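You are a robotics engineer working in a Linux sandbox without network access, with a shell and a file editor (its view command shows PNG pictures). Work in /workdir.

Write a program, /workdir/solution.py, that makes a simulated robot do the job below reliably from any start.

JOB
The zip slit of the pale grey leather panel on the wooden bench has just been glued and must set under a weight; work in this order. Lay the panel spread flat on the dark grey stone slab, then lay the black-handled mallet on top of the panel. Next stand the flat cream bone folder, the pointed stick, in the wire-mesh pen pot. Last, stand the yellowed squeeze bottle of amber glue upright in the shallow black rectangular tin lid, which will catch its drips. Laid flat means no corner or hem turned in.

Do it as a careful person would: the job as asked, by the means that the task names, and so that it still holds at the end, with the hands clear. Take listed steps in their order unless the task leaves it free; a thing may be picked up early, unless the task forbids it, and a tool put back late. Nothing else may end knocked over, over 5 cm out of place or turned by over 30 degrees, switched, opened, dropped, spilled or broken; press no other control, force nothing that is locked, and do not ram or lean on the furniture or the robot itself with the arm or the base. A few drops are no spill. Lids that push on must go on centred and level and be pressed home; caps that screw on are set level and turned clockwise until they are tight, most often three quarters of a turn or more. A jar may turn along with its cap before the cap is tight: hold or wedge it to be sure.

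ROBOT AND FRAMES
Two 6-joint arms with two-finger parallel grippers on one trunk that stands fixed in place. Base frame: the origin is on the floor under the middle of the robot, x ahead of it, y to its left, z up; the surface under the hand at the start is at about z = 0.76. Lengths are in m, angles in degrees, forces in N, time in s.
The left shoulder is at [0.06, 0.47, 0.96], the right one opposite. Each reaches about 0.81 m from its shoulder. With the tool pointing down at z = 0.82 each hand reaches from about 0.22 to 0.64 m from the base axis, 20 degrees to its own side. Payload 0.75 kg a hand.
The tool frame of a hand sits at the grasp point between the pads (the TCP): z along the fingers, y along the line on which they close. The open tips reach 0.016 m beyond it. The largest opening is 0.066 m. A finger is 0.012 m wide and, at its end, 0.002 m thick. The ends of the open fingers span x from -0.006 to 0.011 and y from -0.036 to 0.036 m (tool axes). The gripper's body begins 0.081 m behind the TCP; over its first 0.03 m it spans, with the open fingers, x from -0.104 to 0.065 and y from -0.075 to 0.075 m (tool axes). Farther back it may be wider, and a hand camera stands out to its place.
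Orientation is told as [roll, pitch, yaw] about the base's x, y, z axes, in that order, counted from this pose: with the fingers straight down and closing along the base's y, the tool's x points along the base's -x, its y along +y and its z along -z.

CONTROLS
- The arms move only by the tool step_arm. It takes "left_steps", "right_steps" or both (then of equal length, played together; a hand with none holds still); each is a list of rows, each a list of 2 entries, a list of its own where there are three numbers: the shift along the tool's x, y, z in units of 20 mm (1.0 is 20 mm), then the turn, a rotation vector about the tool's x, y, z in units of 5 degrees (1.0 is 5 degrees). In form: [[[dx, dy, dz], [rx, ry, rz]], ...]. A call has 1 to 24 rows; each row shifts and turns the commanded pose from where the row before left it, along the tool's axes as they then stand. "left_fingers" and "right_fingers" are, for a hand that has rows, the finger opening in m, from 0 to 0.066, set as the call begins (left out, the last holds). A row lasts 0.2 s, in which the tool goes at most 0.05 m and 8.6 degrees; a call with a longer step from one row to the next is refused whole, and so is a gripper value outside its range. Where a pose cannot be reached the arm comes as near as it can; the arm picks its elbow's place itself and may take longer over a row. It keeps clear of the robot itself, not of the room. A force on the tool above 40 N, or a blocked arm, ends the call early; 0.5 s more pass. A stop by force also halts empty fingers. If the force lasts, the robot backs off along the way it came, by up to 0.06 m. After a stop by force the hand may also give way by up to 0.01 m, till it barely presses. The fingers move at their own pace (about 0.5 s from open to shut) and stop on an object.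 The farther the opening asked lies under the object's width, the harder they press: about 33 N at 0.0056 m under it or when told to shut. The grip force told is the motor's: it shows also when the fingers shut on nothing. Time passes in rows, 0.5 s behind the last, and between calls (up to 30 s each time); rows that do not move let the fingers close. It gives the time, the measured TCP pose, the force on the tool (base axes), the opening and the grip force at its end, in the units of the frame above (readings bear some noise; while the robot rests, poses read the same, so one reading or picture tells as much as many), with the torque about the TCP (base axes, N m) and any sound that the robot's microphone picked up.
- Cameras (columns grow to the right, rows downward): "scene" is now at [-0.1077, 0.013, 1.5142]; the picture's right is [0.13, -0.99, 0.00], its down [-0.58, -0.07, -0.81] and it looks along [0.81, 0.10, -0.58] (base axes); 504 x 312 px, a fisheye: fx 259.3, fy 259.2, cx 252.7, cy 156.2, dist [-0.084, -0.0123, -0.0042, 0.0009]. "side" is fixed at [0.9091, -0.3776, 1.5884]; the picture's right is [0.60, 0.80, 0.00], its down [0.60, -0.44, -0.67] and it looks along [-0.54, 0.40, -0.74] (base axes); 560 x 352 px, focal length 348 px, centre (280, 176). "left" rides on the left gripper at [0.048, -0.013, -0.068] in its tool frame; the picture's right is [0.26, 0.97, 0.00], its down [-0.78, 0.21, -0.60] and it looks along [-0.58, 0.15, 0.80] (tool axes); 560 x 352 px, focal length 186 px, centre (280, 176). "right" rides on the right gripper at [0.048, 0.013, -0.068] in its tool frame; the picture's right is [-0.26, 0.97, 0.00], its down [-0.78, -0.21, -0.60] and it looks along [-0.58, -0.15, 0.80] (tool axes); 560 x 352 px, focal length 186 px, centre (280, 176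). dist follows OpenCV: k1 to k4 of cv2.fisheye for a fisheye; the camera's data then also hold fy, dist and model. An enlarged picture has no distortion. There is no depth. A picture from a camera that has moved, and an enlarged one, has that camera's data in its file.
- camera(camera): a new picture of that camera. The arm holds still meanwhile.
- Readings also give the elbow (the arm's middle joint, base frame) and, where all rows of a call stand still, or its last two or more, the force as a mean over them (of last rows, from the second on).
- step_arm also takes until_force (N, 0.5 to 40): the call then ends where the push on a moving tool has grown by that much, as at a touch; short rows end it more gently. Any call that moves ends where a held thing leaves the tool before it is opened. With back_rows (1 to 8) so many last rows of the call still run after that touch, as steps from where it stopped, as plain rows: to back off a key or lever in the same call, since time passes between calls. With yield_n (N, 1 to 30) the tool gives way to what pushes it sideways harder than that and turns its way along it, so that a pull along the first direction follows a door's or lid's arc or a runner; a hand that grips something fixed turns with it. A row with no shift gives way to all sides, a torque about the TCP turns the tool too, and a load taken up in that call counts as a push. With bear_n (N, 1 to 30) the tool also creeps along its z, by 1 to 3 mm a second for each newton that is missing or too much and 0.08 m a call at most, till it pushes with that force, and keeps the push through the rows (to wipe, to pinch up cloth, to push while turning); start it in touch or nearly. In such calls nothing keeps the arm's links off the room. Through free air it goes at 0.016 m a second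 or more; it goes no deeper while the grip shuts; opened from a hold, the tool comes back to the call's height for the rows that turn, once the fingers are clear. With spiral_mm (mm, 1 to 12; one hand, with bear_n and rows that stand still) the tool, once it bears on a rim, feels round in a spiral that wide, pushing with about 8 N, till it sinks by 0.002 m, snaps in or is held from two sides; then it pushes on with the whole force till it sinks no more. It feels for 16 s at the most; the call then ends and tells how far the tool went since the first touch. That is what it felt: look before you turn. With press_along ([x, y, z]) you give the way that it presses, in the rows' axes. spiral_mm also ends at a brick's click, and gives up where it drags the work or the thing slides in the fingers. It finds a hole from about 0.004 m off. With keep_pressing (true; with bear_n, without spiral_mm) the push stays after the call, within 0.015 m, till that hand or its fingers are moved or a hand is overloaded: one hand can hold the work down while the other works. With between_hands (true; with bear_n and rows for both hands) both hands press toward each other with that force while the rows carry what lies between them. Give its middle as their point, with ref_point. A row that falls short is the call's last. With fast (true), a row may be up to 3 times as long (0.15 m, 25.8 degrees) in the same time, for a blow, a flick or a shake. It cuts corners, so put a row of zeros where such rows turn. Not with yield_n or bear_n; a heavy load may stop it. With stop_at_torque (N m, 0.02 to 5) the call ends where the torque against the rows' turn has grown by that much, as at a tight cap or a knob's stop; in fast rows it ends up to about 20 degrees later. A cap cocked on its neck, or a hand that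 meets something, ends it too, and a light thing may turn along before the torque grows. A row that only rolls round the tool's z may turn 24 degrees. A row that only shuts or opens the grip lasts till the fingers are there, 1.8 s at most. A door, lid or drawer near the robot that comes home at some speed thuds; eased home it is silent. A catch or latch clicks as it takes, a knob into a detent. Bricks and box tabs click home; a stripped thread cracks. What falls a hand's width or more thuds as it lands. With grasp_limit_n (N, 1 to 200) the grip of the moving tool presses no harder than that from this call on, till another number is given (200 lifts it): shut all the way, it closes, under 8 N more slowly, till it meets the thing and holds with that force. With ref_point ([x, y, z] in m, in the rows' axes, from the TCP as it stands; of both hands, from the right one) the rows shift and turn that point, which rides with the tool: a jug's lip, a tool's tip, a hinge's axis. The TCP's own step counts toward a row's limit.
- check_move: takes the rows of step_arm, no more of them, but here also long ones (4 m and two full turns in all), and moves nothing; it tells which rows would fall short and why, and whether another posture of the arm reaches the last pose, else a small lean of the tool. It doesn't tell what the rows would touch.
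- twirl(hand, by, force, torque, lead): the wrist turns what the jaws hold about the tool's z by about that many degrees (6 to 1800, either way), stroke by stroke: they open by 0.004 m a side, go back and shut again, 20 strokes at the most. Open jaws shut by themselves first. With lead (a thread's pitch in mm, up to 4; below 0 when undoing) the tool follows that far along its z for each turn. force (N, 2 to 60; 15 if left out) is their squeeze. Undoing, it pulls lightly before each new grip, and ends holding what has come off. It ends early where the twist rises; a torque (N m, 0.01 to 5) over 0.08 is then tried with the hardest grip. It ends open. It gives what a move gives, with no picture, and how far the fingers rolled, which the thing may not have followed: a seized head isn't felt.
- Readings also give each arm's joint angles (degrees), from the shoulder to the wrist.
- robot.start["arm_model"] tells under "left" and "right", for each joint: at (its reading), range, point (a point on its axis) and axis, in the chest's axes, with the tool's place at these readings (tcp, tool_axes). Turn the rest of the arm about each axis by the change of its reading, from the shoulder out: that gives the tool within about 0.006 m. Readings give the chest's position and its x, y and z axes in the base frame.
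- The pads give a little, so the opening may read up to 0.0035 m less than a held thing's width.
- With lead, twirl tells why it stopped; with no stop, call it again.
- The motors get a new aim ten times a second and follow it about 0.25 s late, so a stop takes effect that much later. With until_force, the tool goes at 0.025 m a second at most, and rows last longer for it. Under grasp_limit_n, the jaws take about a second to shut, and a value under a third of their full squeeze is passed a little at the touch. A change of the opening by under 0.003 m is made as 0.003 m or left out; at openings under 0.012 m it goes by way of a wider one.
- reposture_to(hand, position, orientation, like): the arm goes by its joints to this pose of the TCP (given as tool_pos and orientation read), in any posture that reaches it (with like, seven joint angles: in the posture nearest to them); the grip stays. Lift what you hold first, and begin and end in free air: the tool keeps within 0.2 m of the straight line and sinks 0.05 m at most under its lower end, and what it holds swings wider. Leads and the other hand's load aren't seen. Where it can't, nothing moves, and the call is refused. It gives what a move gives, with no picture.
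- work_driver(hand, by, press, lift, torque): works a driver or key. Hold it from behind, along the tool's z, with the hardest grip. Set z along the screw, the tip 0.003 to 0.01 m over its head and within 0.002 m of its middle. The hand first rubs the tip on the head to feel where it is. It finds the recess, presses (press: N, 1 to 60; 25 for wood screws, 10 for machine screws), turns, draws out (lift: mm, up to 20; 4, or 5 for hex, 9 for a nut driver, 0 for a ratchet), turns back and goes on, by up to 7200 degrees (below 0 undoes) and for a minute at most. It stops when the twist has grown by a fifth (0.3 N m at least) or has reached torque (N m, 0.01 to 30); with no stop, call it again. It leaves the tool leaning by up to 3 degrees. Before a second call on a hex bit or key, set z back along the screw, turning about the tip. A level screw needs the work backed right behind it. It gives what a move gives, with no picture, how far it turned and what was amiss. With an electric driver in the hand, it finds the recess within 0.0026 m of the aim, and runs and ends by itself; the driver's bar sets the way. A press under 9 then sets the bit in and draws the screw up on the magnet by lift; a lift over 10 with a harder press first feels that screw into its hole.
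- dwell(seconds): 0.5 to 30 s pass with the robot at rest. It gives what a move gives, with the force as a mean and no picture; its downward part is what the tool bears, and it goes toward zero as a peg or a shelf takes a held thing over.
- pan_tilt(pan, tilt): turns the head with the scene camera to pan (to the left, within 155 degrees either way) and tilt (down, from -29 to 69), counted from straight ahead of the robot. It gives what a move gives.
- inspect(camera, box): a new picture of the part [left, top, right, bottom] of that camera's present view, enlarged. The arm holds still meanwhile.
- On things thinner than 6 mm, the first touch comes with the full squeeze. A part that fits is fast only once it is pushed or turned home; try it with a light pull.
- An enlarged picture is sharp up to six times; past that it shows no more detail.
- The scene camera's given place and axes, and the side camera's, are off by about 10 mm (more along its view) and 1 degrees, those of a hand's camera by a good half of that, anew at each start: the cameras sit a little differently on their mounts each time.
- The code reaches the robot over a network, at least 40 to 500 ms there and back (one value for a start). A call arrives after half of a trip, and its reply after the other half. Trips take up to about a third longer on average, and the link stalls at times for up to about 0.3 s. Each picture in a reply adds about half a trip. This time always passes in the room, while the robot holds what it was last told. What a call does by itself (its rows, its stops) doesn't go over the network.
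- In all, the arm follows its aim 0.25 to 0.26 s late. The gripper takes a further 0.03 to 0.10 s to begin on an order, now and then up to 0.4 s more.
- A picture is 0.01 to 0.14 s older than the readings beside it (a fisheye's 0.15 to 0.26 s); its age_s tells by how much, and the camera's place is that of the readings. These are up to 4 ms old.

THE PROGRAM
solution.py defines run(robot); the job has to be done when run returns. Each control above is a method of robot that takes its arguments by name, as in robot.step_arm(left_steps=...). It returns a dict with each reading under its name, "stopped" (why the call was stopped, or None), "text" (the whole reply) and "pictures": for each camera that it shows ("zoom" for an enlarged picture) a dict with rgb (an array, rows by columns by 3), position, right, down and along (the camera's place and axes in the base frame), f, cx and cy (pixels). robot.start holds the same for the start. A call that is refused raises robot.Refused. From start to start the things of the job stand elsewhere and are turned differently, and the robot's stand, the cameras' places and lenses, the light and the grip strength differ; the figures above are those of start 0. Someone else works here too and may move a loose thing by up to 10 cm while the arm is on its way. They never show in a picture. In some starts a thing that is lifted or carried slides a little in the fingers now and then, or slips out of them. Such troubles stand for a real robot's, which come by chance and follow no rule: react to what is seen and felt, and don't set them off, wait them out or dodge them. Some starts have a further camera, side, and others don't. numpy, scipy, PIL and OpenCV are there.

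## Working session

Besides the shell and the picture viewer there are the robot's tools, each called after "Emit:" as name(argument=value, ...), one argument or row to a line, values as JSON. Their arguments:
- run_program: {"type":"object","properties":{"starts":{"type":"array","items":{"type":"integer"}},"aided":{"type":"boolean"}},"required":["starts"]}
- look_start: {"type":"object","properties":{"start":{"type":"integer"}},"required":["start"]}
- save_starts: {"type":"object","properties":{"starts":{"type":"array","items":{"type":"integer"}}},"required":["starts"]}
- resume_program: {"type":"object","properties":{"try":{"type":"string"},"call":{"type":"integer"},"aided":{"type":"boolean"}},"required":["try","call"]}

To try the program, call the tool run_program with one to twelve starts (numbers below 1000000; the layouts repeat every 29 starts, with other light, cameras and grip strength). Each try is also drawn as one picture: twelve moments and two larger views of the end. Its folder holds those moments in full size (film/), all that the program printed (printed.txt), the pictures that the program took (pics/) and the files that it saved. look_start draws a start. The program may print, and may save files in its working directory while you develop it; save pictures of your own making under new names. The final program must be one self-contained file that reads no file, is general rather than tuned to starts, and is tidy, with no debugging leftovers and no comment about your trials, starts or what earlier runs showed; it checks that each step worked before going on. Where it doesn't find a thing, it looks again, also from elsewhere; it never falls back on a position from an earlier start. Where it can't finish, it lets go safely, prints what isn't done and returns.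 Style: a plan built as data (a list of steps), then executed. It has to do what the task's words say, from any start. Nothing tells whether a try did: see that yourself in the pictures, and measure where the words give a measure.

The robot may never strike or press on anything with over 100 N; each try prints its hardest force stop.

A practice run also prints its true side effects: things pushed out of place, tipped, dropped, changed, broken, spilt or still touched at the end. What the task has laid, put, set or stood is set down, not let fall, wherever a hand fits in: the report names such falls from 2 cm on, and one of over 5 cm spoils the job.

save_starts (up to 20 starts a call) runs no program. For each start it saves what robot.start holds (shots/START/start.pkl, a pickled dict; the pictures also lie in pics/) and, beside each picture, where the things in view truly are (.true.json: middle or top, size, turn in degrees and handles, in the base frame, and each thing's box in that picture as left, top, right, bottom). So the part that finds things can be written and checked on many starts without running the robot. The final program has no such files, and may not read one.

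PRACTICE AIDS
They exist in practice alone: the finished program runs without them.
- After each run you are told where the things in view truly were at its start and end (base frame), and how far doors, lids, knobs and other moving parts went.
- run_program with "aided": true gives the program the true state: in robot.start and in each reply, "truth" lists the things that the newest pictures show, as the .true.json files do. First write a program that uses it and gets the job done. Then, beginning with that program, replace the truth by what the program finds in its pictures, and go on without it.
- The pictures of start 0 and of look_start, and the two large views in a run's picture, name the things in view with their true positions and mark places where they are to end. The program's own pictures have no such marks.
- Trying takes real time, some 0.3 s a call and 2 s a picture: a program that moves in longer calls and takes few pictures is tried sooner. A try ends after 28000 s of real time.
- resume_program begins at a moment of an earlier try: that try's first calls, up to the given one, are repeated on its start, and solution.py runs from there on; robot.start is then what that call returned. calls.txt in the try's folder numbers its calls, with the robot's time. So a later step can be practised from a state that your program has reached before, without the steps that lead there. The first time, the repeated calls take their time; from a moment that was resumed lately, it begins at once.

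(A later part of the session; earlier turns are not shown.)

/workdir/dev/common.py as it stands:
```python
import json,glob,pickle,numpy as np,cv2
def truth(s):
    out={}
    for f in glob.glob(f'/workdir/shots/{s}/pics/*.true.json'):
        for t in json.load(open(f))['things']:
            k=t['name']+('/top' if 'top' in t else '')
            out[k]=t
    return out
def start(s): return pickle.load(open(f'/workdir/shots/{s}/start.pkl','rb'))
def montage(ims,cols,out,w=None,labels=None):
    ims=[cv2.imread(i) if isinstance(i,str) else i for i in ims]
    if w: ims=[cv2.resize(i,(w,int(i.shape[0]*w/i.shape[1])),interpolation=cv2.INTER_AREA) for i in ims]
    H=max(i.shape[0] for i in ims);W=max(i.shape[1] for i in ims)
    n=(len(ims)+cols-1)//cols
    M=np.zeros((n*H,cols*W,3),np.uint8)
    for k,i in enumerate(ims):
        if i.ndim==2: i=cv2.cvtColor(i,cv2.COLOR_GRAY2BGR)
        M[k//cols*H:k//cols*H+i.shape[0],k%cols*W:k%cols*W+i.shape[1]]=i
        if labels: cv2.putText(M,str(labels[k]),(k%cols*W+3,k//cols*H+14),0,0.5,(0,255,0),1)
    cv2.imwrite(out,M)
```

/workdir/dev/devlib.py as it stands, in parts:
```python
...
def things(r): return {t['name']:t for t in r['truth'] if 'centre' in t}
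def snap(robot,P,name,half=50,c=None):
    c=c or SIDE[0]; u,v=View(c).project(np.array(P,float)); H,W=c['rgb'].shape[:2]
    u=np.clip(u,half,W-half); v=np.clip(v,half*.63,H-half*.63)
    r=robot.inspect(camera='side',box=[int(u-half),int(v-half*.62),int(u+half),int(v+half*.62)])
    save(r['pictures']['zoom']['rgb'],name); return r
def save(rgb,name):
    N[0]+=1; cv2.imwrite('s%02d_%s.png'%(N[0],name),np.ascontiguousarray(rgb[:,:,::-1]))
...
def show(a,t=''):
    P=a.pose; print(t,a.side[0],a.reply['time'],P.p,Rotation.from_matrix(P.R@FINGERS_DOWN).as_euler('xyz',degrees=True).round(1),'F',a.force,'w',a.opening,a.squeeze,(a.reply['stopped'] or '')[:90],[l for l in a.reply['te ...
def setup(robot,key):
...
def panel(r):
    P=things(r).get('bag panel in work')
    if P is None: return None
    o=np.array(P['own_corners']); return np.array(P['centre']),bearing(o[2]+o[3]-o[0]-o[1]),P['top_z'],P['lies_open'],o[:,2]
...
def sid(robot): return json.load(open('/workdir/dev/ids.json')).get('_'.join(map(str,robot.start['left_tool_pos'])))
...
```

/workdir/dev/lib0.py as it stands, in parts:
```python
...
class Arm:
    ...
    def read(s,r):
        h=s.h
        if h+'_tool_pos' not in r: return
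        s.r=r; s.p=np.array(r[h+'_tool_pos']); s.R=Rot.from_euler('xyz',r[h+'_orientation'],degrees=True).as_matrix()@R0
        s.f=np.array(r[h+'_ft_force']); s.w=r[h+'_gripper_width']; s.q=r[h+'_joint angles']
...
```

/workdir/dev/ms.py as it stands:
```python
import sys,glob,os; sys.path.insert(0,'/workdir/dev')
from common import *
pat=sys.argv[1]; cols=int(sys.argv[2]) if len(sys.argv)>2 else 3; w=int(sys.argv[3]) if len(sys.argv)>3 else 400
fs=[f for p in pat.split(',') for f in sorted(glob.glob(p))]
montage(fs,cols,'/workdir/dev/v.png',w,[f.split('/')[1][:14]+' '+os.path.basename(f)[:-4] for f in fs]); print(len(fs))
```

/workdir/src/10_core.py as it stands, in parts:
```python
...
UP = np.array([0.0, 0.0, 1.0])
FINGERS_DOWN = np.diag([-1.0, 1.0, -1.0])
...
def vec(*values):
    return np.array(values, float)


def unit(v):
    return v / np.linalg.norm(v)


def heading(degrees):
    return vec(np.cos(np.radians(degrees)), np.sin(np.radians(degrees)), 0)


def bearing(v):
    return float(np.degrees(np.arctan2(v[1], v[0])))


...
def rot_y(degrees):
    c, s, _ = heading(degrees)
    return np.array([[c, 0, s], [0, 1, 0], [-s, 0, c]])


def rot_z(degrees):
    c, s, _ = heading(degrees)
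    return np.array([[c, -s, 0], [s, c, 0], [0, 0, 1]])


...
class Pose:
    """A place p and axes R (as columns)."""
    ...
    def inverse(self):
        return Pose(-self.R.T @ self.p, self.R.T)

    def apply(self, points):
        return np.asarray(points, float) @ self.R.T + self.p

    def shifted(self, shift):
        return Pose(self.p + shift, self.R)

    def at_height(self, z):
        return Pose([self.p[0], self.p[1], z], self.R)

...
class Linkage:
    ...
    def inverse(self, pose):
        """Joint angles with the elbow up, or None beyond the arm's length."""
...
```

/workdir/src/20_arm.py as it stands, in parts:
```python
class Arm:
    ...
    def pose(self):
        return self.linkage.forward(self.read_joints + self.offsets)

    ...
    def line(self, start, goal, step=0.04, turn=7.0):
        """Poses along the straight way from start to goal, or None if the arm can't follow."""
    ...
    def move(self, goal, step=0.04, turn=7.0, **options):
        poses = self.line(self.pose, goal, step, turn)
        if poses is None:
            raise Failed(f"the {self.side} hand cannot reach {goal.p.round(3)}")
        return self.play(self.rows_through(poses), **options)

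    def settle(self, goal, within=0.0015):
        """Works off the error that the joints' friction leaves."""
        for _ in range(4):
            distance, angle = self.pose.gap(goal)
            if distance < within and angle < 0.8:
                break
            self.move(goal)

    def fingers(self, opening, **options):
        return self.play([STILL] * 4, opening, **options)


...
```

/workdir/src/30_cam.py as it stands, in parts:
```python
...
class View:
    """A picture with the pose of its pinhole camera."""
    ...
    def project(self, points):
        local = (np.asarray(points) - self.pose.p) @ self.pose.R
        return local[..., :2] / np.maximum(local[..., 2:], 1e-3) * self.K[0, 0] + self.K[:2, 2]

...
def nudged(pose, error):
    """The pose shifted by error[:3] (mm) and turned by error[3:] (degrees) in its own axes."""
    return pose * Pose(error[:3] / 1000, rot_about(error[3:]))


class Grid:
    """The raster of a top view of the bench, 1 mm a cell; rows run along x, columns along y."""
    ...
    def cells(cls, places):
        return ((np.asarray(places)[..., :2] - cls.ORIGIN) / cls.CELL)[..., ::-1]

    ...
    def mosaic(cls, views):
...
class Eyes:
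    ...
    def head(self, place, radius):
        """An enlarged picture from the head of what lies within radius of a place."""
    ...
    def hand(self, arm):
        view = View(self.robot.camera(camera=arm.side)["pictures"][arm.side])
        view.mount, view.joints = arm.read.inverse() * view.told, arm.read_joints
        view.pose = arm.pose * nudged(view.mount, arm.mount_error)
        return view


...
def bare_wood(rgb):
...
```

Emit:
run_program(
  starts=[11,14,25,4],
  aided=true,
)

```text
start 11: the program ran to its end; ended at 177 s after 137 calls; force stops 0; side effects: none; picture: runs/010_start11/film.png
truly, at the start (base frame, m): bag panel in work middle [0.33, -0.267, 0.761], its own corners [[0.241, -0.184, 0.761], [0.272, -0.373, 0.762], [0.403, -0.352, 0.761], [0.372, -0.163, 0.761]], 100% lying open; granite slab top [0.36, -0.015, 0.789], turned -83.0 degrees; two-faced mallet middle [0.686, -0.239, 0.772], turned 35.0 degrees; blunt bone folder middle [0.316, 0.165, 0.763], turned 8.0 degrees; pen pot top [0.5, 0.283, 0.764], turned 132.0 degrees; used glue bottle middle [0.579, 0.033, 0.819], turned -105.0 degrees; ink pad lid top [0.5, -0.32, 0.764], turned 5.0 degrees; granite slab middle [0.36, -0.015, 0.775], turned -83.0 degrees; nozzle cap of the used glue bottle middle [0.579, 0.033, 0.898], turned -105.0 degrees; pen pot middle [0.5, 0.283, 0.809], turned 132.0 degrees; lift-off lid of the ink pad middle [0.5, -0.32, 0.765], turned 5.0 degrees
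truly, at the end (base frame, m): bag panel in work middle [0.302, -0.284, 0.761], its own corners [[0.201, -0.227, 0.741], [0.278, -0.401, 0.762], [0.394, -0.345, 0.761], [0.31, -0.173, 0.761]], 100% lying open; granite slab top [0.36, -0.015, 0.789], turned -83.0 degrees; two-faced mallet middle [0.686, -0.239, 0.772], turned 35.0 degrees; blunt bone folder middle [0.316, 0.165, 0.763], turned 8.0 degrees; pen pot top [0.5, 0.283, 0.764], turned 132.0 degrees; used glue bottle middle [0.579, 0.033, 0.819], turned -105.0 degrees; ink pad lid top [0.5, -0.32, 0.764], turned 5.0 degrees; lift-off lid of the ink pad middle [0.5, -0.32, 0.765], turned 5.0 degrees; granite slab middle [0.36, -0.015, 0.775], turned -83.0 degrees; glue brush middle [0.385, -0.726, 0.765], turned -87.0 degrees; pen pot middle [0.5, 0.283, 0.809], turned 132.0 degrees; lid of the glue pot middle [0.41, -0.8, 0.818], turned -90.0 degrees
press ['0.13/5/0.7779', '-0.25/18/0.7769', '-0.25/20/0.7768', '0.01/20/0.7767']
1 0.066 0.04 0 w (0.0381, 1.9, np.float64(18.5)) slide 0.001 top shut 0.783 lifted 0.77 free (0.77, 1.0)
   pressing 0.764 after 0.769
1 0.066 0.03 0 w (0.0304, 2.2, np.float64(20.1)) slide 0.002 top shut 0.786 lifted 0.774 free (0.774, 1.0)
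   pressing 0.768 after 0.77
1 0.066 0.022 0 w (0.0205, 1.7, np.float64(21.5)) slide 0.000 top shut 0.788 lifted 0.775 free (0.775, 1.0)
   pressing 0.773 after 0.77
1 0.066 0.015 0 w (0.0158, 2.7, np.float64(20.5)) slide 0.008 top shut 0.781 lifted 0.799 free (0.771, 1.0)
   pressing 0.77 after 0.769
-1 0.066 0.022 15 w (0.0217, 2.6, np.float64(21.2)) slide 0.004 top shut 0.787 lifted 0.838 free (0.772, 1.0)
   pressing 0.769 after 0.77

start 14: the program ran to its end; ended at 89 s after 58 calls; force stops 0; side effects: none; picture: runs/010_start14/film.png
truly, at the start (base frame, m): bag panel in work middle [0.33, -0.217, 0.761], its own corners [[0.241, -0.134, 0.761], [0.272, -0.323, 0.762], [0.403, -0.302, 0.761], [0.372, -0.113, 0.761]], 100% lying open; granite slab top [0.401, 0.009, 0.789], turned -88.0 degrees; two-faced mallet middle [0.678, -0.161, 0.772], turned 14.0 degrees; blunt bone folder middle [0.331, 0.145, 0.763], turned 7.0 degrees; pen pot top [0.524, 0.27, 0.764], turned 180.0 degrees; used glue bottle middle [0.612, 0.051, 0.819], turned 10.0 degrees; ink pad lid top [0.464, -0.193, 0.764], turned -89.0 degrees; lift-off lid of the ink pad middle [0.464, -0.193, 0.765], turned -89.0 degrees; granite slab middle [0.401, 0.009, 0.775], turned -88.0 degrees; nozzle cap of the used glue bottle middle [0.612, 0.051, 0.898], turned 10.0 degrees; pen pot middle [0.524, 0.27, 0.809], turned 180.0 degrees
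truly, at the end (base frame, m): bag panel in work middle [0.329, -0.214, 0.761], its own corners [[0.251, -0.123, 0.761], [0.263, -0.314, 0.761], [0.392, -0.306, 0.761], [0.38, -0.115, 0.761]], 100% lying open; granite slab top [0.401, 0.009, 0.789], turned -88.0 degrees; two-faced mallet middle [0.678, -0.161, 0.772], turned 14.0 degrees; blunt bone folder middle [0.331, 0.145, 0.763], turned 7.0 degrees; pen pot top [0.524, 0.27, 0.764], turned 180.0 degrees; used glue bottle middle [0.612, 0.051, 0.819], turned 10.0 degrees; ink pad lid top [0.464, -0.193, 0.764], turned -89.0 degrees; lift-off lid of the ink pad middle [0.464, -0.193, 0.765], turned -89.0 degrees; granite slab middle [0.401, 0.009, 0.775], turned -88.0 degrees; glue brush middle [0.385, -0.676, 0.765], turned -87.0 degrees; pen pot middle [0.524, 0.27, 0.809], turned 180.0 degrees
press ['-0.10/6/0.7790', '-0.22/13/0.7760', '-0.22/17/0.7760', '-0.02/21/0.7760']
1 0.04 0 10 w (0.0021, 32.0, np.float64(18.0)) slide 0.000 top shut 0.779 lifted 0.812 free (0.772, 1.0)
   pressing 0.766 after 0.768
-1 0.03 0 10 w (0.0025, 14.6, np.float64(24.6)) slide 0.001 top shut 0.78 lifted 0.818 free (0.77, 1.0)
   pressing 0.768 after 0.768

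start 25: the program ran to its end; ended at 99 s after 56 calls; force stops 0; side effects: none; picture: runs/010_start25/film.png
truly, at the start (base frame, m): bag panel in work middle [0.33, -0.267, 0.761], its own corners [[0.241, -0.184, 0.761], [0.272, -0.373, 0.762], [0.403, -0.352, 0.761], [0.372, -0.163, 0.761]], 100% lying open; granite slab top [0.4, -0.02, 0.789], turned -90.0 degrees; two-faced mallet middle [0.686, -0.319, 0.772], turned -4.0 degrees; blunt bone folder middle [0.351, 0.203, 0.763], turned 136.0 degrees; pen pot top [0.573, 0.151, 0.764], turned 112.0 degrees; used glue bottle middle [0.563, 0.018, 0.819], turned 52.0 degrees; ink pad lid top [0.456, -0.296, 0.764], turned 82.0 degrees; nozzle cap of the used glue bottle middle [0.563, 0.018, 0.898], turned 52.0 degrees; granite slab middle [0.4, -0.02, 0.775], turned -90.0 degrees; lift-off lid of the ink pad middle [0.456, -0.296, 0.765], turned 82.0 degrees; pen pot middle [0.573, 0.151, 0.809], turned 112.0 degrees
truly, at the end (base frame, m): bag panel in work middle [0.331, -0.265, 0.761], its own corners [[0.249, -0.179, 0.763], [0.272, -0.369, 0.762], [0.399, -0.354, 0.761], [0.376, -0.163, 0.761]], 100% lying open; granite slab top [0.4, -0.02, 0.789], turned -90.0 degrees; two-faced mallet middle [0.686, -0.319, 0.772], turned -4.0 degrees; blunt bone folder middle [0.351, 0.203, 0.763], turned 136.0 degrees; used glue bottle middle [0.563, 0.018, 0.819], turned 52.0 degrees; ink pad lid top [0.456, -0.296, 0.764], turned 82.0 degrees; lift-off lid of the ink pad middle [0.456, -0.296, 0.765], turned 82.0 degrees; granite slab middle [0.4, -0.02, 0.775], turned -90.0 degrees; glue brush middle [0.385, -0.726, 0.765], turned -87.0 degrees; nozzle cap of the used glue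 bottle middle [0.563, 0.018, 0.898], turned 52.0 degrees
press ['-0.00/3/0.7777', '-0.10/17/0.7773', '-0.11/21/0.7771']
1 0.05 0 0 w (0.008, 29.0, np.float64(19.1)) slide -0.002 top shut 0.782 lifted 0.813 free (0.77, 1.0)
   pressing 0.774 after 0.769
-1 0.05 0 20 w (0.008, 25.4, np.float64(19.5)) slide 0.002 top shut 0.783 lifted 0.826 free (0.77, 1.0)
   pressing 0.769 after 0.769

start 4: the program ran to its end; ended at 70 s after 48 calls; force stops 0; side effects: none; picture: runs/010_start4/film.png
truly, at the start (base frame, m): bag panel in work middle [0.33, -0.367, 0.761], its own corners [[0.241, -0.284, 0.761], [0.272, -0.473, 0.762], [0.403, -0.452, 0.761], [0.372, -0.263, 0.761]], 100% lying open; granite slab top [0.349, -0.063, 0.789], turned -96.0 degrees; two-faced mallet middle [0.753, -0.281, 0.772], turned 50.0 degrees; blunt bone folder middle [0.316, 0.193, 0.763], turned 111.0 degrees; pen pot top [0.527, 0.086, 0.764], turned 175.0 degrees; used glue bottle middle [0.615, -0.112, 0.819], turned 55.0 degrees; ink pad lid top [0.445, -0.358, 0.764], turned 90.0 degrees; granite slab middle [0.349, -0.063, 0.775], turned -96.0 degrees; pen pot middle [0.527, 0.086, 0.809], turned 175.0 degrees; lift-off lid of the ink pad middle [0.445, -0.358, 0.765], turned 90.0 degrees; nozzle cap of the used glue bottle middle [0.615, -0.112, 0.898], turned 55.0 degrees
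truly, at the end (base frame, m): bag panel in work middle [0.311, -0.368, 0.761], its own corners [[0.209, -0.303, 0.758], [0.277, -0.482, 0.764], [0.396, -0.44, 0.762], [0.334, -0.259, 0.761]], 100% lying open; granite slab top [0.349, -0.063, 0.789], turned -96.0 degrees; two-faced mallet middle [0.753, -0.281, 0.772], turned 50.0 degrees; blunt bone folder middle [0.316, 0.193, 0.763], turned 111.0 degrees; pen pot top [0.527, 0.086, 0.764], turned 175.0 degrees; used glue bottle middle [0.615, -0.112, 0.819], turned 55.0 degrees; ink pad lid top [0.445, -0.358, 0.764], turned 90.0 degrees; lift-off lid of the ink pad middle [0.445, -0.358, 0.765], turned 90.0 degrees; glue brush middle [0.385, -0.826, 0.765], turned -87.0 degrees; granite slab middle [0.349, -0.063, 0.775], turned -96.0 degrees
press ['-0.02/6/0.7784', '-0.11/18/0.7766', '-0.11/22/0.7766']
1 0.022 0 10 w (0.0063, 8.1, np.float64(24.3)) slide 0.000 top shut 0.765 lifted 0.762 free (0.762, 1.0)
-1 0.066 0 0 w (0.0023, 32.9, np.float64(22.8)) slide 0.007 top shut 0.792 lifted 0.834 free (0.779, 1.0)
   pressing 0.772 after 0.774
```

```bash
cd /workdir; python3 dev/ms.py 'runs/010_start14/s*.png,runs/010_start25/s*.png,runs/010_start4/s*.png' 8 230
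```

```text
22
```

View /workdir/dev/v.png

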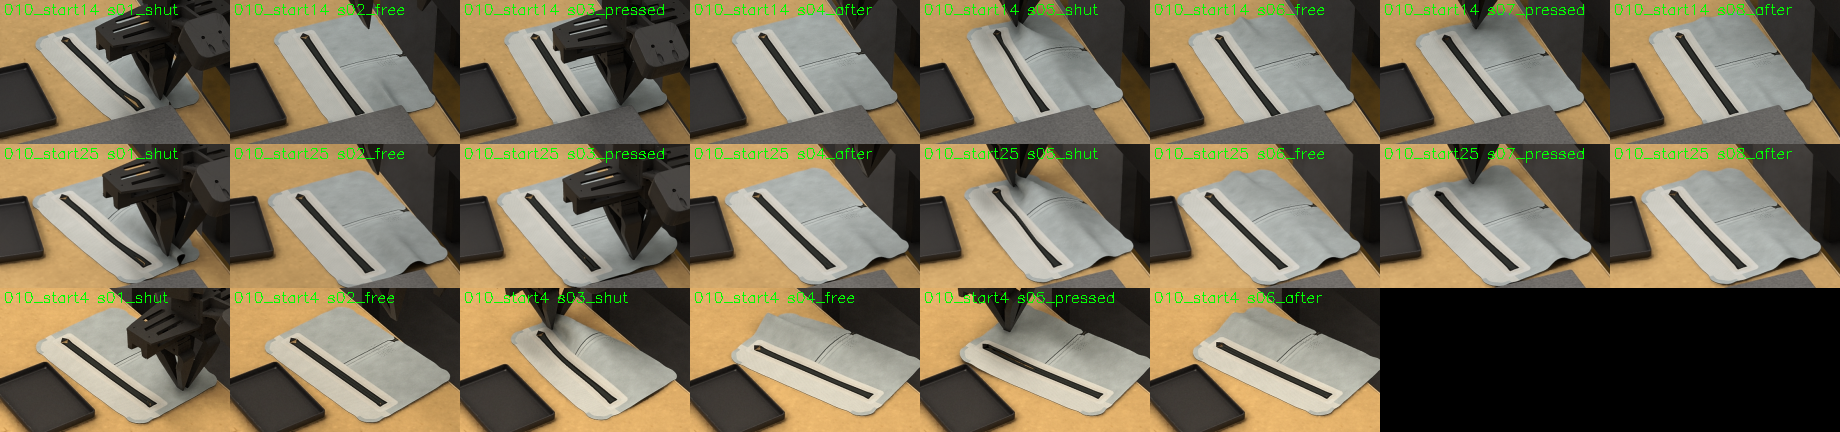

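```bash
cd /workdir; cat > dev/exp9.py <<'E'
def plane_view(v,P,ax,ay,lo,hi,name,res=0.0005,grid=0.02):
    xs=np.arange(lo[0],hi[0],res); ys=np.arange(lo[1],hi[1],res); X,Y=np.meshgrid(xs,ys)
    uv=v.project(P+X[...,None]*ax+Y[...,None]*ay).astype(np.float32)
    im=cv2.remap(v.rgb,uv[...,0],uv[...,1],cv2.INTER_CUBIC); im=(255*(im/255)**0.6).astype(np.uint8); o=im.copy()
    for k in range(-20,20):
        x=int(round((k*grid-lo[0])/res)); y=int(round((k*grid-lo[1])/res))
        cv2.line(o,(x,0),(x,2000),(0,0,255),1); cv2.line(o,(0,y),(2000,y),(0,0,255),1)
    o=cv2.addWeighted(o,0.35,im,0.65,0)
    for k in range(-20,20):
        x=int(round((k*grid-lo[0])/res)); y=int(round((k*grid-lo[1])/res))
        cv2.putText(o,str(int(round(k*grid*1000))),(x,10),0,0.35,(255,0,0)); cv2.putText(o,str(int(round(k*grid*1000))),(0,y),0,0.35,(255,0,0))
    save(o,name)
def run(robot):
    (L,a),eyes=setup(robot,0); T=things(robot.start)
    M=T['two-faced mallet']; B=T['used glue bottle']; F=T['blunt bone folder']; Pt=T['pen pot']
    if sid(robot)==11:
        eye=vec(-0.12,0,1.49)
        c=np.array(M['centre']); v=eyes.head(c,0.14); plane_view(v,vec(c[0],c[1],0.775),heading(M['yaw']+90),heading(M['yaw']),(-.14,-.06),(.14,.06),'mallet',0.0004)
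        c=np.array(F['centre']); v=eyes.head(c,0.1); plane_view(v,vec(c[0],c[1],0.764),heading(F['yaw']),heading(F['yaw']+90),(-.09,-.03),(.09,.03),'folder',0.0003,0.01)
        for n,t in (('bottle',B),('pot',Pt)):
            c=np.array(t['centre']); v=eyes.head(c,0.1); plane_view(v,vec(c[0],c[1],0.76),heading(bearing(c-eye)-90),-UP,(-.06,-.19),(.06,.05),n,0.0004,0.01)
        c,yaw=panel(robot.start)[:2]; v=eyes.head(c,0.13); plane_view(v,c,heading(yaw+90),heading(yaw),(-.12,-.08),(.12,.08),'panel',0.0004)
        p=vec(0.42,-0.22,0.93); los=unit(p-UP*-.05-eye); side=unit(np.cross(los,UP)); z=np.cross(los,side); z=unit(z*0.75-side*0.66)
        for name,R in (('xz',np.column_stack([np.cross(los,z),los,z])),('yz',np.column_stack([-los,np.cross(z,-los),z]))):
            a.move(Pose(p+UP*0.05,R)); P=a.pose; v=eyes.head(P.apply([0,0,-.1]),0.17); print(P.inverse().apply(v.pose.p))
            plane_view(v,P.p,P.R[:,0 if name=='xz' else 1],P.R[:,2],(-.14,-.27),(.14,.03),name)
        return
    if sid(robot)==25:
      for s in (0.02,0.04,0.06,0.08):
        M=things(robot.camera(camera='side'))['two-faced mallet']; c=np.array(M['centre'])
        g=Pose(c+heading(M['yaw']+90)*s,rot_z(M['yaw'])@rot_y(-22)@rot_z(90)@FINGERS_DOWN).at_height(0.785)
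        a.move(g.at_height(0.87),opening=0.04); a.move(g.at_height(0.82)); a.move(g.at_height(0.80),step=.01); a.move(g,step=.005); a.fingers(0); show(a,'shut')
        a.move(g.at_height(0.88),step=.015); robot.dwell(seconds=3); show(a,'up'); print(s,things(snap(robot,a.pose.p,'mallet',70))['two-faced mallet'])
        a.move(g.at_height(0.80),step=.015); a.move(g,step=.005); a.fingers(0.04); a.move(g.at_height(0.87))
    else:
        c=np.array(B['centre']); g=Pose(vec(c[0],c[1],0.874),rot_z(bearing(c-L.linkage.shoulder))@rot_y(-35)@FINGERS_DOWN); a=L
        a.move(g.shifted(-0.1*g.R[:,2]+UP*.03),opening=0.06); a.move(g.shifted(-0.04*g.R[:,2])); save(eyes.hand(a).rgb,'pre'); a.move(g,step=.01); a.settle(g); a.fingers(0); show(a,'shut'); snap(robot,g.p-UP*.03,'b')
        a.move(g.shifted(UP*0.07),step=.01); robot.dwell(seconds=3); show(a,'up'); t=things(snap(robot,g.p,'b')); print(t['used glue bottle'],t['nozzle cap of the used glue bottle']); save(eyes.hand(a).rgb,'held')
        a.move(g.shifted(UP*0.015),step=.01); show(a,'low'); a.move(g.shifted(-UP*0.015),step=.003,until_force=3); show(a,'down'); a.fingers(0.06); show(a,'open'); a.move(g.shifted(-0.1*g.R[:,2]))
E
cat src/10_core.py src/20_arm.py src/30_cam.py dev/devlib.py dev/exp9.py > solution.py
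```

```text
(no output)
```

Emit:
run_program(
  starts=[11,14,25],
  aided=true,
)

```text
start 11: the program ran to its end; ended at 15 s after 13 calls; force stops 0; side effects: none; picture: runs/011_start11/film.png
truly, at the start (base frame, m): bag panel in work middle [0.33, -0.267, 0.761], its own corners [[0.241, -0.184, 0.761], [0.272, -0.373, 0.762], [0.403, -0.352, 0.761], [0.372, -0.163, 0.761]], 100% lying open; granite slab top [0.36, -0.015, 0.789], turned -83.0 degrees; two-faced mallet middle [0.686, -0.239, 0.772], turned 35.0 degrees; blunt bone folder middle [0.316, 0.165, 0.763], turned 8.0 degrees; pen pot top [0.5, 0.283, 0.764], turned 132.0 degrees; used glue bottle middle [0.579, 0.033, 0.819], turned -105.0 degrees; ink pad lid top [0.5, -0.32, 0.764], turned 5.0 degrees; granite slab middle [0.36, -0.015, 0.775], turned -83.0 degrees; nozzle cap of the used glue bottle middle [0.579, 0.033, 0.898], turned -105.0 degrees; pen pot middle [0.5, 0.283, 0.809], turned 132.0 degrees; lift-off lid of the ink pad middle [0.5, -0.32, 0.765], turned 5.0 degrees
truly, at the end (base frame, m): bag panel in work middle [0.33, -0.267, 0.761], its own corners [[0.241, -0.184, 0.761], [0.272, -0.373, 0.762], [0.403, -0.352, 0.761], [0.372, -0.163, 0.761]], 100% lying open; granite slab top [0.36, -0.015, 0.789], turned -83.0 degrees; two-faced mallet middle [0.686, -0.239, 0.772], turned 35.0 degrees; blunt bone folder middle [0.316, 0.165, 0.763], turned 8.0 degrees; pen pot top [0.5, 0.283, 0.764], turned 132.0 degrees; used glue bottle middle [0.579, 0.033, 0.819], turned -105.0 degrees; ink pad lid top [0.5, -0.32, 0.764], turned 5.0 degrees; lift-off lid of the ink pad middle [0.5, -0.32, 0.765], turned 5.0 degrees; granite slab middle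 [0.36, -0.015, 0.775], turned -83.0 degrees; nozzle cap of the used glue bottle middle [0.579, 0.033, 0.898], turned -105.0 degrees; pen pot middle [0.5, 0.283, 0.809], turned 132.0 degrees
[ 0.0152 -0.7665 -0.0019]
[ 0.7687 -0.0214  0.0021]

start 14: the program ran to its end; ended at 26 s after 20 calls; force stops 0; side effects: none; picture: runs/011_start14/film.png
truly, at the start (base frame, m): bag panel in work middle [0.33, -0.217, 0.761], its own corners [[0.241, -0.134, 0.761], [0.272, -0.323, 0.762], [0.403, -0.302, 0.761], [0.372, -0.113, 0.761]], 100% lying open; granite slab top [0.401, 0.009, 0.789], turned -88.0 degrees; two-faced mallet middle [0.678, -0.161, 0.772], turned 14.0 degrees; blunt bone folder middle [0.331, 0.145, 0.763], turned 7.0 degrees; pen pot top [0.524, 0.27, 0.764], turned 180.0 degrees; used glue bottle middle [0.612, 0.051, 0.819], turned 10.0 degrees; ink pad lid top [0.464, -0.193, 0.764], turned -89.0 degrees; lift-off lid of the ink pad middle [0.464, -0.193, 0.765], turned -89.0 degrees; granite slab middle [0.401, 0.009, 0.775], turned -88.0 degrees; nozzle cap of the used glue bottle middle [0.612, 0.051, 0.898], turned 10.0 degrees; pen pot middle [0.524, 0.27, 0.809], turned 180.0 degrees
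truly, at the end (base frame, m): bag panel in work middle [0.33, -0.217, 0.761], its own corners [[0.241, -0.134, 0.761], [0.272, -0.323, 0.762], [0.403, -0.302, 0.761], [0.372, -0.113, 0.761]], 100% lying open; granite slab top [0.401, 0.009, 0.789], turned -88.0 degrees; two-faced mallet middle [0.678, -0.161, 0.772], turned 14.0 degrees; blunt bone folder middle [0.331, 0.145, 0.763], turned 7.0 degrees; pen pot top [0.524, 0.27, 0.764], turned 180.0 degrees; used glue bottle middle [0.608, 0.049, 0.819], turned 9.0 degrees; ink pad lid top [0.464, -0.193, 0.764], turned -89.0 degrees; nozzle cap of the used glue bottle middle [0.608, 0.049, 0.898], turned 9.0 degrees; pen pot middle [0.524, 0.27, 0.809], turned 180.0 degrees; granite slab middle [0.401, 0.009, 0.775], turned -88.0 degrees; pad of work tickets middle [0.68, 0.285, 0.763], turned -84.0 degrees; lift-off lid of the ink pad middle [0.464, -0.193, 0.765], turned -89.0 degrees; glue brush middle [0.385, -0.676, 0.765], turned -87.0 degrees; lid of the glue pot middle [0.41, -0.75, 0.818], turned -90.0 degrees; glue pot middle [0.41, -0.75, 0.791], turned -90.0 degrees; nozzle cap of the new glue bottle middle [0.55, -0.75, 0.898], turned -70.0 degrees
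shut l 14.5 [0.6146 0.0514 0.8784] [  0.2 -35.2 -37.2] F [-22.   17.7   0.5] w 0.0302 31.5  []
up l 16.8 [0.6109 0.0531 0.9244] [ -0.1 -33.3 -36.9] F [-2.7  1.7 -4.2] w 0.0302 30.9  []
{'name': 'used glue bottle', 'centre': [0.606, 0.053, 0.866], 'size': [0.065, 0.056, 0.118], 'yaw': 9.0, 'tilt': 3, 'foot_top_z': [0.805, 0.927]} {'name': 'nozzle cap of the used glue bottle', 'centre': [0.611, 0.054, 0.945], 'size': [0.032, 0.031, 0.067], 'yaw': 9.0, 'tilt': 3, 'foot_top_z': [0.91, 0.979]}
low l 21.9 [0.6123 0.0511 0.8837] [ -0.1 -34.5 -37.3] F [ 23.2 -17.7  -1. ] w 0.0302 31.3  []
down l 23.4 [0.614  0.0501 0.8788] [ -0.2 -35.4 -37.2] F [ 23.4 -17.    5.2] w 0.03 31.3 stopped in row 4 (left hand): the force on the tool changed by as much as was asked; the c []
open l 25.0 [0.613  0.0506 0.8728] [ -0.1 -35.4 -37.3] F [ 18.3 -13.8   0.3] w 0.0601 0.1  []

start 25: the program crashed; ended at 31 s after 18 calls; force stops 0; side effects: none; picture: runs/011_start25/film.png
truly, at the start (base frame, m): bag panel in work middle [0.33, -0.267, 0.761], its own corners [[0.241, -0.184, 0.761], [0.272, -0.373, 0.762], [0.403, -0.352, 0.761], [0.372, -0.163, 0.761]], 100% lying open; granite slab top [0.4, -0.02, 0.789], turned -90.0 degrees; two-faced mallet middle [0.686, -0.319, 0.772], turned -4.0 degrees; blunt bone folder middle [0.351, 0.203, 0.763], turned 136.0 degrees; pen pot top [0.573, 0.151, 0.764], turned 112.0 degrees; used glue bottle middle [0.563, 0.018, 0.819], turned 52.0 degrees; ink pad lid top [0.456, -0.296, 0.764], turned 82.0 degrees; nozzle cap of the used glue bottle middle [0.563, 0.018, 0.898], turned 52.0 degrees; granite slab middle [0.4, -0.02, 0.775], turned -90.0 degrees; lift-off lid of the ink pad middle [0.456, -0.296, 0.765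], turned 82.0 degrees; pen pot middle [0.573, 0.151, 0.809], turned 112.0 degrees
truly, at the end (base frame, m): bag panel in work middle [0.33, -0.267, 0.761], its own corners [[0.241, -0.184, 0.761], [0.272, -0.373, 0.762], [0.403, -0.352, 0.761], [0.372, -0.163, 0.761]], 100% lying open; granite slab top [0.4, -0.02, 0.789], turned -90.0 degrees; two-faced mallet middle [0.689, -0.328, 0.772], turned -14.0 degrees; blunt bone folder middle [0.351, 0.203, 0.763], turned 136.0 degrees; pen pot top [0.573, 0.151, 0.764], turned 112.0 degrees; used glue bottle middle [0.563, 0.018, 0.819], turned 52.0 degrees; ink pad lid top [0.456, -0.296, 0.764], turned 82.0 degrees; lift-off lid of the ink pad middle [0.456, -0.296, 0.765], turned 82.0 degrees; nozzle cap of the used glue bottle middle [0.563, 0.018, 0.898], turned 52.0 degrees; granite slab middle [0.4, -0.02, 0.775], turned -90.0 degrees; sponge middle [0.69, -0.72, 0.776]; crepe rubber block middle [0.59, -0.72, 0.769], turned -70.0 degrees
shut r 16.2 [ 0.6867 -0.2977  0.7824] [-21.7   0.3  86.2] F [-10.   -3.4   4.8] w 0.0171 32.5  []
up r 18.4 [ 0.6798 -0.2999  0.8403] [-18.5   1.4  85.9] F [  0.6   1.4 -10.7] w 0.0171 32.5  []
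0.02 {'name': 'two-faced mallet', 'centre': [0.677, -0.321, 0.836], 'size': [0.085, 0.25, 0.032], 'yaw': -17.0, 'tilt': 32, 'foot_top_z': [0.753, 0.92]}
Traceback (most recent call last):
  File "solution.py", line 540, in run
    a.move(g.at_height(0.87),opening=0.04); a.move(g.at_height(0.82)); a.move(g.at_height(0.80),step=.01); a.move(g,step=.005); a.fingers(0); show(a,'shut')
    ~~~~~~^^^^^^^^^^^^^^^^^^^^^^^^^^^^^^^^
  File "solution.py", line 214, in move
    raise Failed(f"the {self.side} hand cannot reach {goal.p.round(3)}")
<run_path>.Failed: the right hand cannot reach [ 0.699 -0.289  0.87 ]
```

```bash
cd /workdir; python3 - <<'E'
import sys; sys.path.insert(0,'dev')
from common import *
I=[cv2.imread(f) for f in sorted(glob.glob('runs/011_start11/s*.png'))]
M=np.zeros((1300,1720,3),np.uint8)
for im,(y,x) in zip(I,[(0,0),(320,0),(600,0),(600,300),(0,720),(600,600),(600,1160)]): M[y:y+im.shape[0],x:x+im.shape[1]]=im[:, :1720-x]
cv2.imwrite('dev/v.png',M[:1205])
E
```

```text
(no output)
```

View /workdir/dev/v.png

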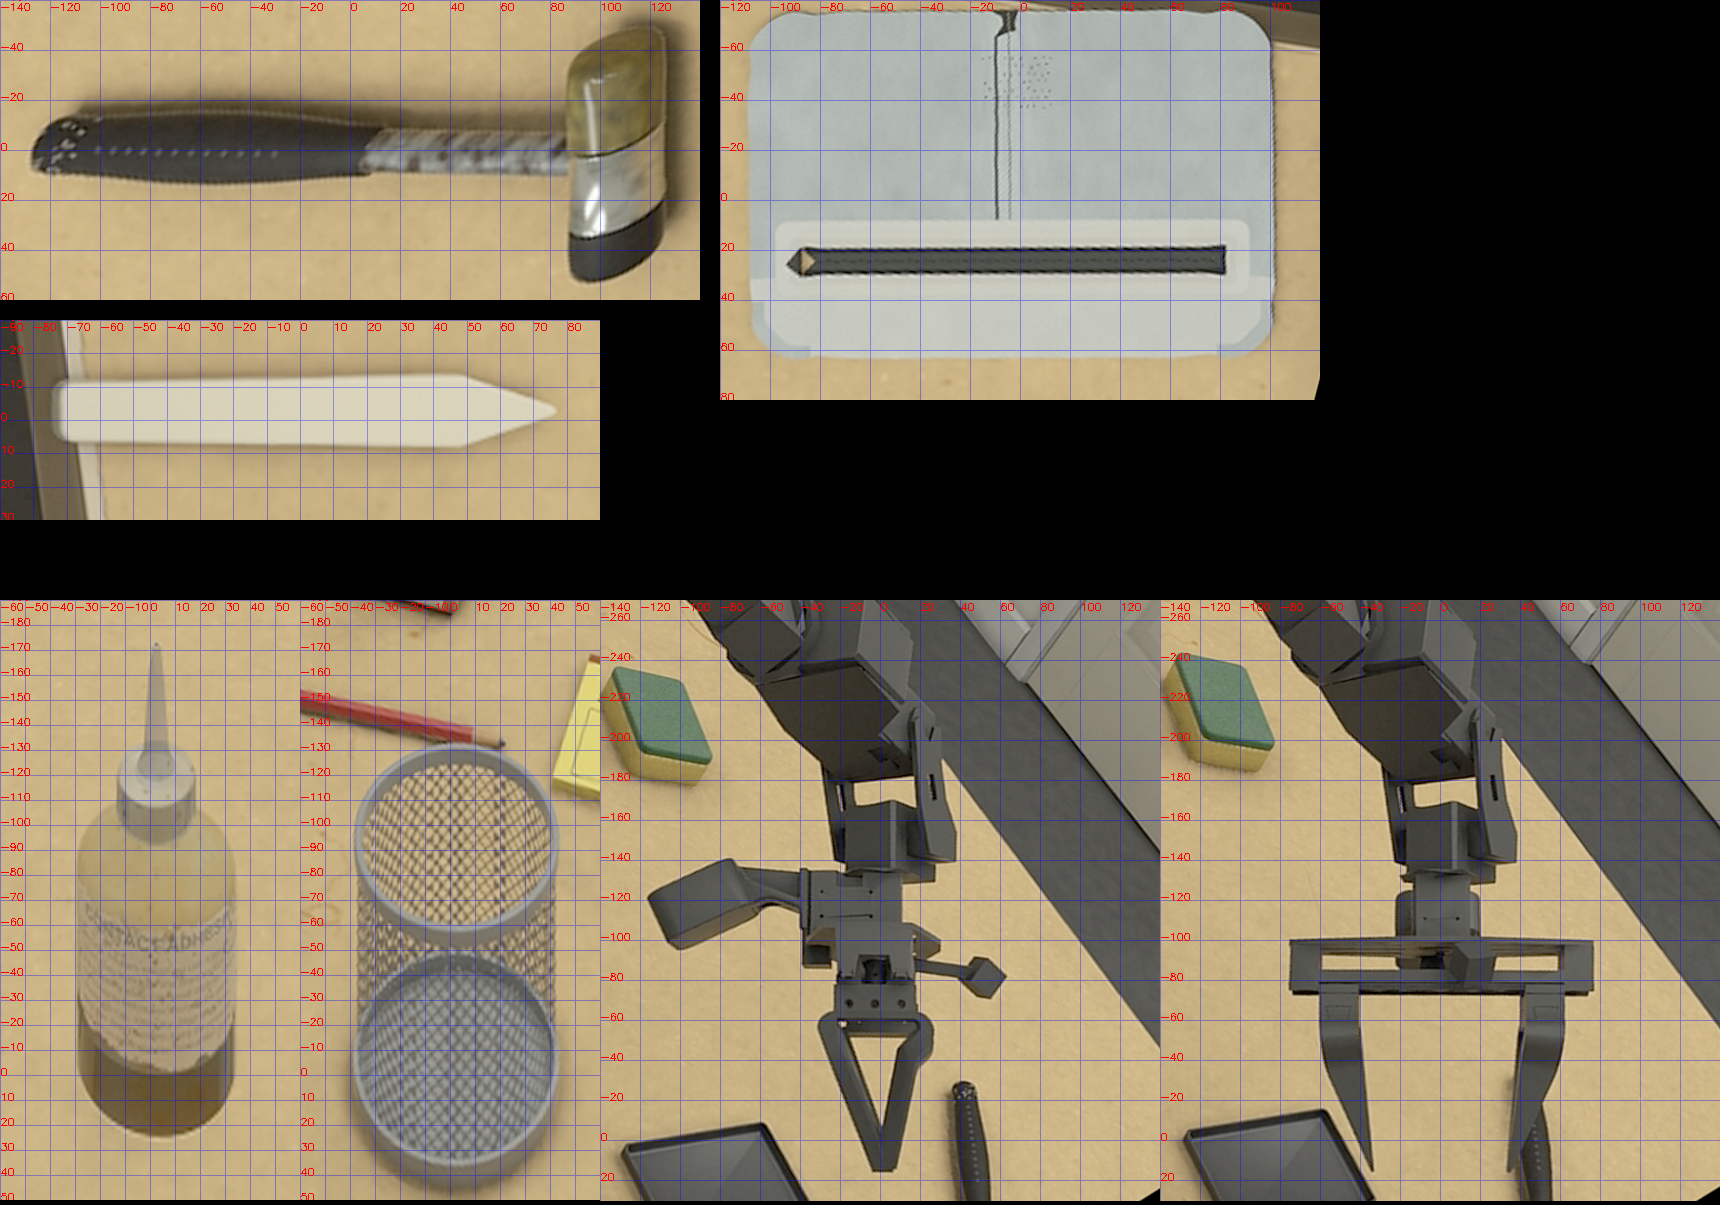

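```bash
cd /workdir; cat > dev/col.py <<'E'
for f in ('10_core','20_arm','30_cam'): exec(open(f'/workdir/src/{f}.py').read())
import sys; sys.path.insert(0,'/workdir/dev')
from common import *
np.set_printoptions(precision=2,suppress=True,linewidth=220)
def load(f):
    p=json.load(open(f[:-4]+'.json')); p['rgb']=cv2.imread(f)[:,:,::-1].copy(); return View(p)
rows={}; ims=[]
for run in ['006_start11','008_start17','009_start14','009_start25','009_start4']:
    s=int(run.split('start')[1]); x=np.load(glob.glob(f'runs/{run}/*.npy')[0]); T=truth(s)
    vs=[load(f) for f in sorted(glob.glob(f'runs/{run}/pics/*zoom.png'))[:8]]
    for v in vs: v.pose=nudged(v.told,x[:6])
    print(run,[np.median(v.rgb[bare_wood(v.rgb)],axis=0).astype(int).tolist() for v in vs],vs[0].K[0,0],vs[5].K[0,0])
    M=Grid.mosaic(vs); l=np.log(cv2.GaussianBlur(M,(0,0),1)+8); l-=np.median(l[bare_wood(M)],axis=0)
    F=np.dstack([l.mean(2),l[...,0]-l[...,2],l[...,1]-(l[...,0]+l[...,2])/2]); eye=vs[0].pose.p
    ims.append(np.clip(np.exp(l)*[208,168,108]-8,0,255).astype(np.uint8)[::-1,::-1,::-1])
    def at(n,t,loc,face=False):
        c=np.array(T[t]['centre']); yaw=bearing(c-eye) if face else T[t].get('yaw',9)
        P=vec(c[0],c[1],0.76)+rot_z(yaw)@vec(*loc); P=eye+(P-eye)*(0.76-eye[2])/(P[2]-eye[2]); q=Grid.cells(P).round().astype(int)
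        rows.setdefault(n,[]).append(F[q[1]-1:q[1]+2,q[0]-1:q[0]+2].mean((0,1)))
    at('panel','bag panel in work',(-.03,.05,0));at('strip','bag panel in work',(.048,0,0));at('slit','bag panel in work',(.025,0,0))
    at('slab1','granite slab',(.07,.07,.03));at('slab2','granite slab',(-.07,-.07,.03));at('lid','lift-off lid of the ink pad',(.02,0,0));at('lid2','lift-off lid of the ink pad',(-.03,0.01,0))
    at('handle','two-faced mallet',(0,-.05,.012));at('shaft','two-faced mallet',(0,.05,.015));at('olive','two-faced mallet',(-.032,.109,.016));at('black','two-faced mallet',(.035,.109,.016))
    at('folder','blunt bone folder',(0,0,.006));at('potbot','pen pot',(0,0,.004),1);at('potmid','pen pot',(0,0,.098),1)
    B='used glue bottle';at('amber',B,(-.03,0,.012),1);at('label',B,(-.03,0,.055),1);at('shoulder',B,(-.025,0,.098),1);at('cap',B,(-.01,0,.12),1);at('capside',B,(-.015,0,.11),1);at('nozzle',B,(0,0,.145),1)
for n,r in rows.items(): print('%-9s'%n,*r)
montage(ims[1:],2,'dev/v.png',800)
E
python3 dev/col.py
```

```text
006_start11 [[196, 160, 98], [196, 161, 99], [190, 156, 95], [187, 153, 93], [198, 162, 100], [198, 163, 100], [196, 161, 99], [188, 154, 94]] 866.5 1383.4
008_start17 [[200, 163, 105], [194, 159, 103], [195, 159, 103], [198, 161, 104], [207, 169, 110], [208, 170, 111], [207, 169, 110], [199, 162, 105]] 866.5 1396.6
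009_start14 [[185, 154, 102], [186, 155, 104], [182, 152, 100], [179, 149, 98], [192, 160, 106], [193, 161, 108], [190, 158, 105], [182, 151, 100]] 878.7 1381.1
009_start25 [[216, 174, 110], [211, 171, 109], [208, 167, 106], [205, 165, 103], [217, 175, 111], [218, 176, 112], [214, 173, 109], [206, 166, 104]] 863.9 1383.4
009_start4 [[223, 169, 100], [219, 166, 99], [211, 158, 93], [208, 156, 91], [219, 165, 98], [219, 165, 98], [216, 163, 96], [210, 157, 92]] 878.7 1381.1
panel     [ 0.1  -0.66 -0.08] [ 0.05 -0.64 -0.08] [ 0.07 -0.65 -0.08] [ 0.1  -0.65 -0.08] [ 0.14 -0.66 -0.09]
strip     [ 0.24 -0.59 -0.09] [ 0.18 -0.59 -0.08] [ 0.22 -0.59 -0.09] [ 0.24 -0.59 -0.09] [ 0.26 -0.59 -0.09]
slit      [-1.12 -0.61 -0.06] [-1.2  -0.59 -0.06] [-1.17 -0.6  -0.06] [-1.11 -0.6  -0.06] [-1.1  -0.59 -0.06]
slab1     [-0.08 -0.59 -0.1 ] [-0.21 -0.58 -0.1 ] [-0.04 -0.58 -0.1 ] [-0.07 -0.58 -0.1 ] [-0.07 -0.58 -0.11]
slab2     [-0.26 -0.58 -0.1 ] [-0.32 -0.58 -0.11] [-0.25 -0.59 -0.1 ] [-0.23 -0.58 -0.1 ] [-0.24 -0.58 -0.11]
lid       [-0.89 -0.59 -0.11] [-1.   -0.58 -0.12] [-0.49 -0.58 -0.11] [-0.97 -0.57 -0.12] [-0.98 -0.57 -0.12]
lid2      [-0.97 -0.59 -0.11] [-0.85 -0.58 -0.11] [-0.54 -0.59 -0.11] [-0.88 -0.58 -0.11] [-0.88 -0.57 -0.12]
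handle    [-1.52 -0.48 -0.11] [-1.33 -0.51 -0.1 ] [-1.57 -0.47 -0.11] [-1.75 -0.4  -0.1 ] [-1.62 -0.38 -0.1 ]
shaft     [-0.85 -0.42 -0.09] [-0.41 -0.54 -0.09] [-0.67 -0.48 -0.08] [-1.15 -0.24 -0.09] [-0.73 -0.23 -0.07]
olive     [-0.82  0.14  0.12] [-0.77 -0.04  0.06] [-1.24  0.32  0.14] [-1.09  0.41  0.18] [-0.87  0.21  0.13]
black     [-1.6  -0.47 -0.1 ] [-1.62 -0.48 -0.12] [ 0.19 -0.57 -0.09] [-0.5  -0.49 -0.07] [-1.57 -0.47 -0.11]
folder    [ 0.28 -0.42 -0.06] [ 0.26 -0.41 -0.06] [ 0.27 -0.41 -0.06] [ 0.27 -0.41 -0.06] [ 0.27 -0.43 -0.06]
potbot    [-0.42 -0.56 -0.1 ] [-0.45 -0.55 -0.09] [-0.44 -0.56 -0.1 ] [-0.32 -0.57 -0.1 ] [-0.34 -0.56 -0.11]
potmid    [-0.3  -0.05 -0.02] [-0.16 -0.04 -0.02] [-0.23 -0.1  -0.03] [-0.37 -0.07 -0.02] [-0.19 -0.08 -0.02]
amber     [-1.05  0.39  0.06] [-1.08  0.31  0.02] [-1.05  0.07 -0.01] [-1.    0.1  -0.01] [-1.06  0.28  0.02]
label     [-0.29 -0.11 -0.04] [-0.28 -0.12 -0.03] [-0.71  0.   -0.04] [-0.77  0.15 -0.01] [-0.8  0.2 -0. ]
shoulder  [-0.22  0.11  0.06] [-0.29  0.14  0.07] [-0.16 -0.01  0.03] [-0.18 -0.03  0.03] [-0.24  0.11  0.06]
cap       [ 0.08 -0.37 -0.07] [ 0.1  -0.36 -0.05] [ 0.05 -0.35 -0.06] [ 0.09 -0.37 -0.07] [ 0.09 -0.37 -0.07]
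capside   [-0.5  -0.12 -0.02] [-0.48 -0.1   0.02] [-0.37 -0.31 -0.05] [-0.39 -0.25 -0.04] [-0.41 -0.25 -0.05]
nozzle    [-0.22 -0.23 -0.05] [-0.17 -0.14 -0.03] [-0.17 -0.19 -0.04] [ 0. -0. -0.] [-0.17 -0.21 -0.04]
```

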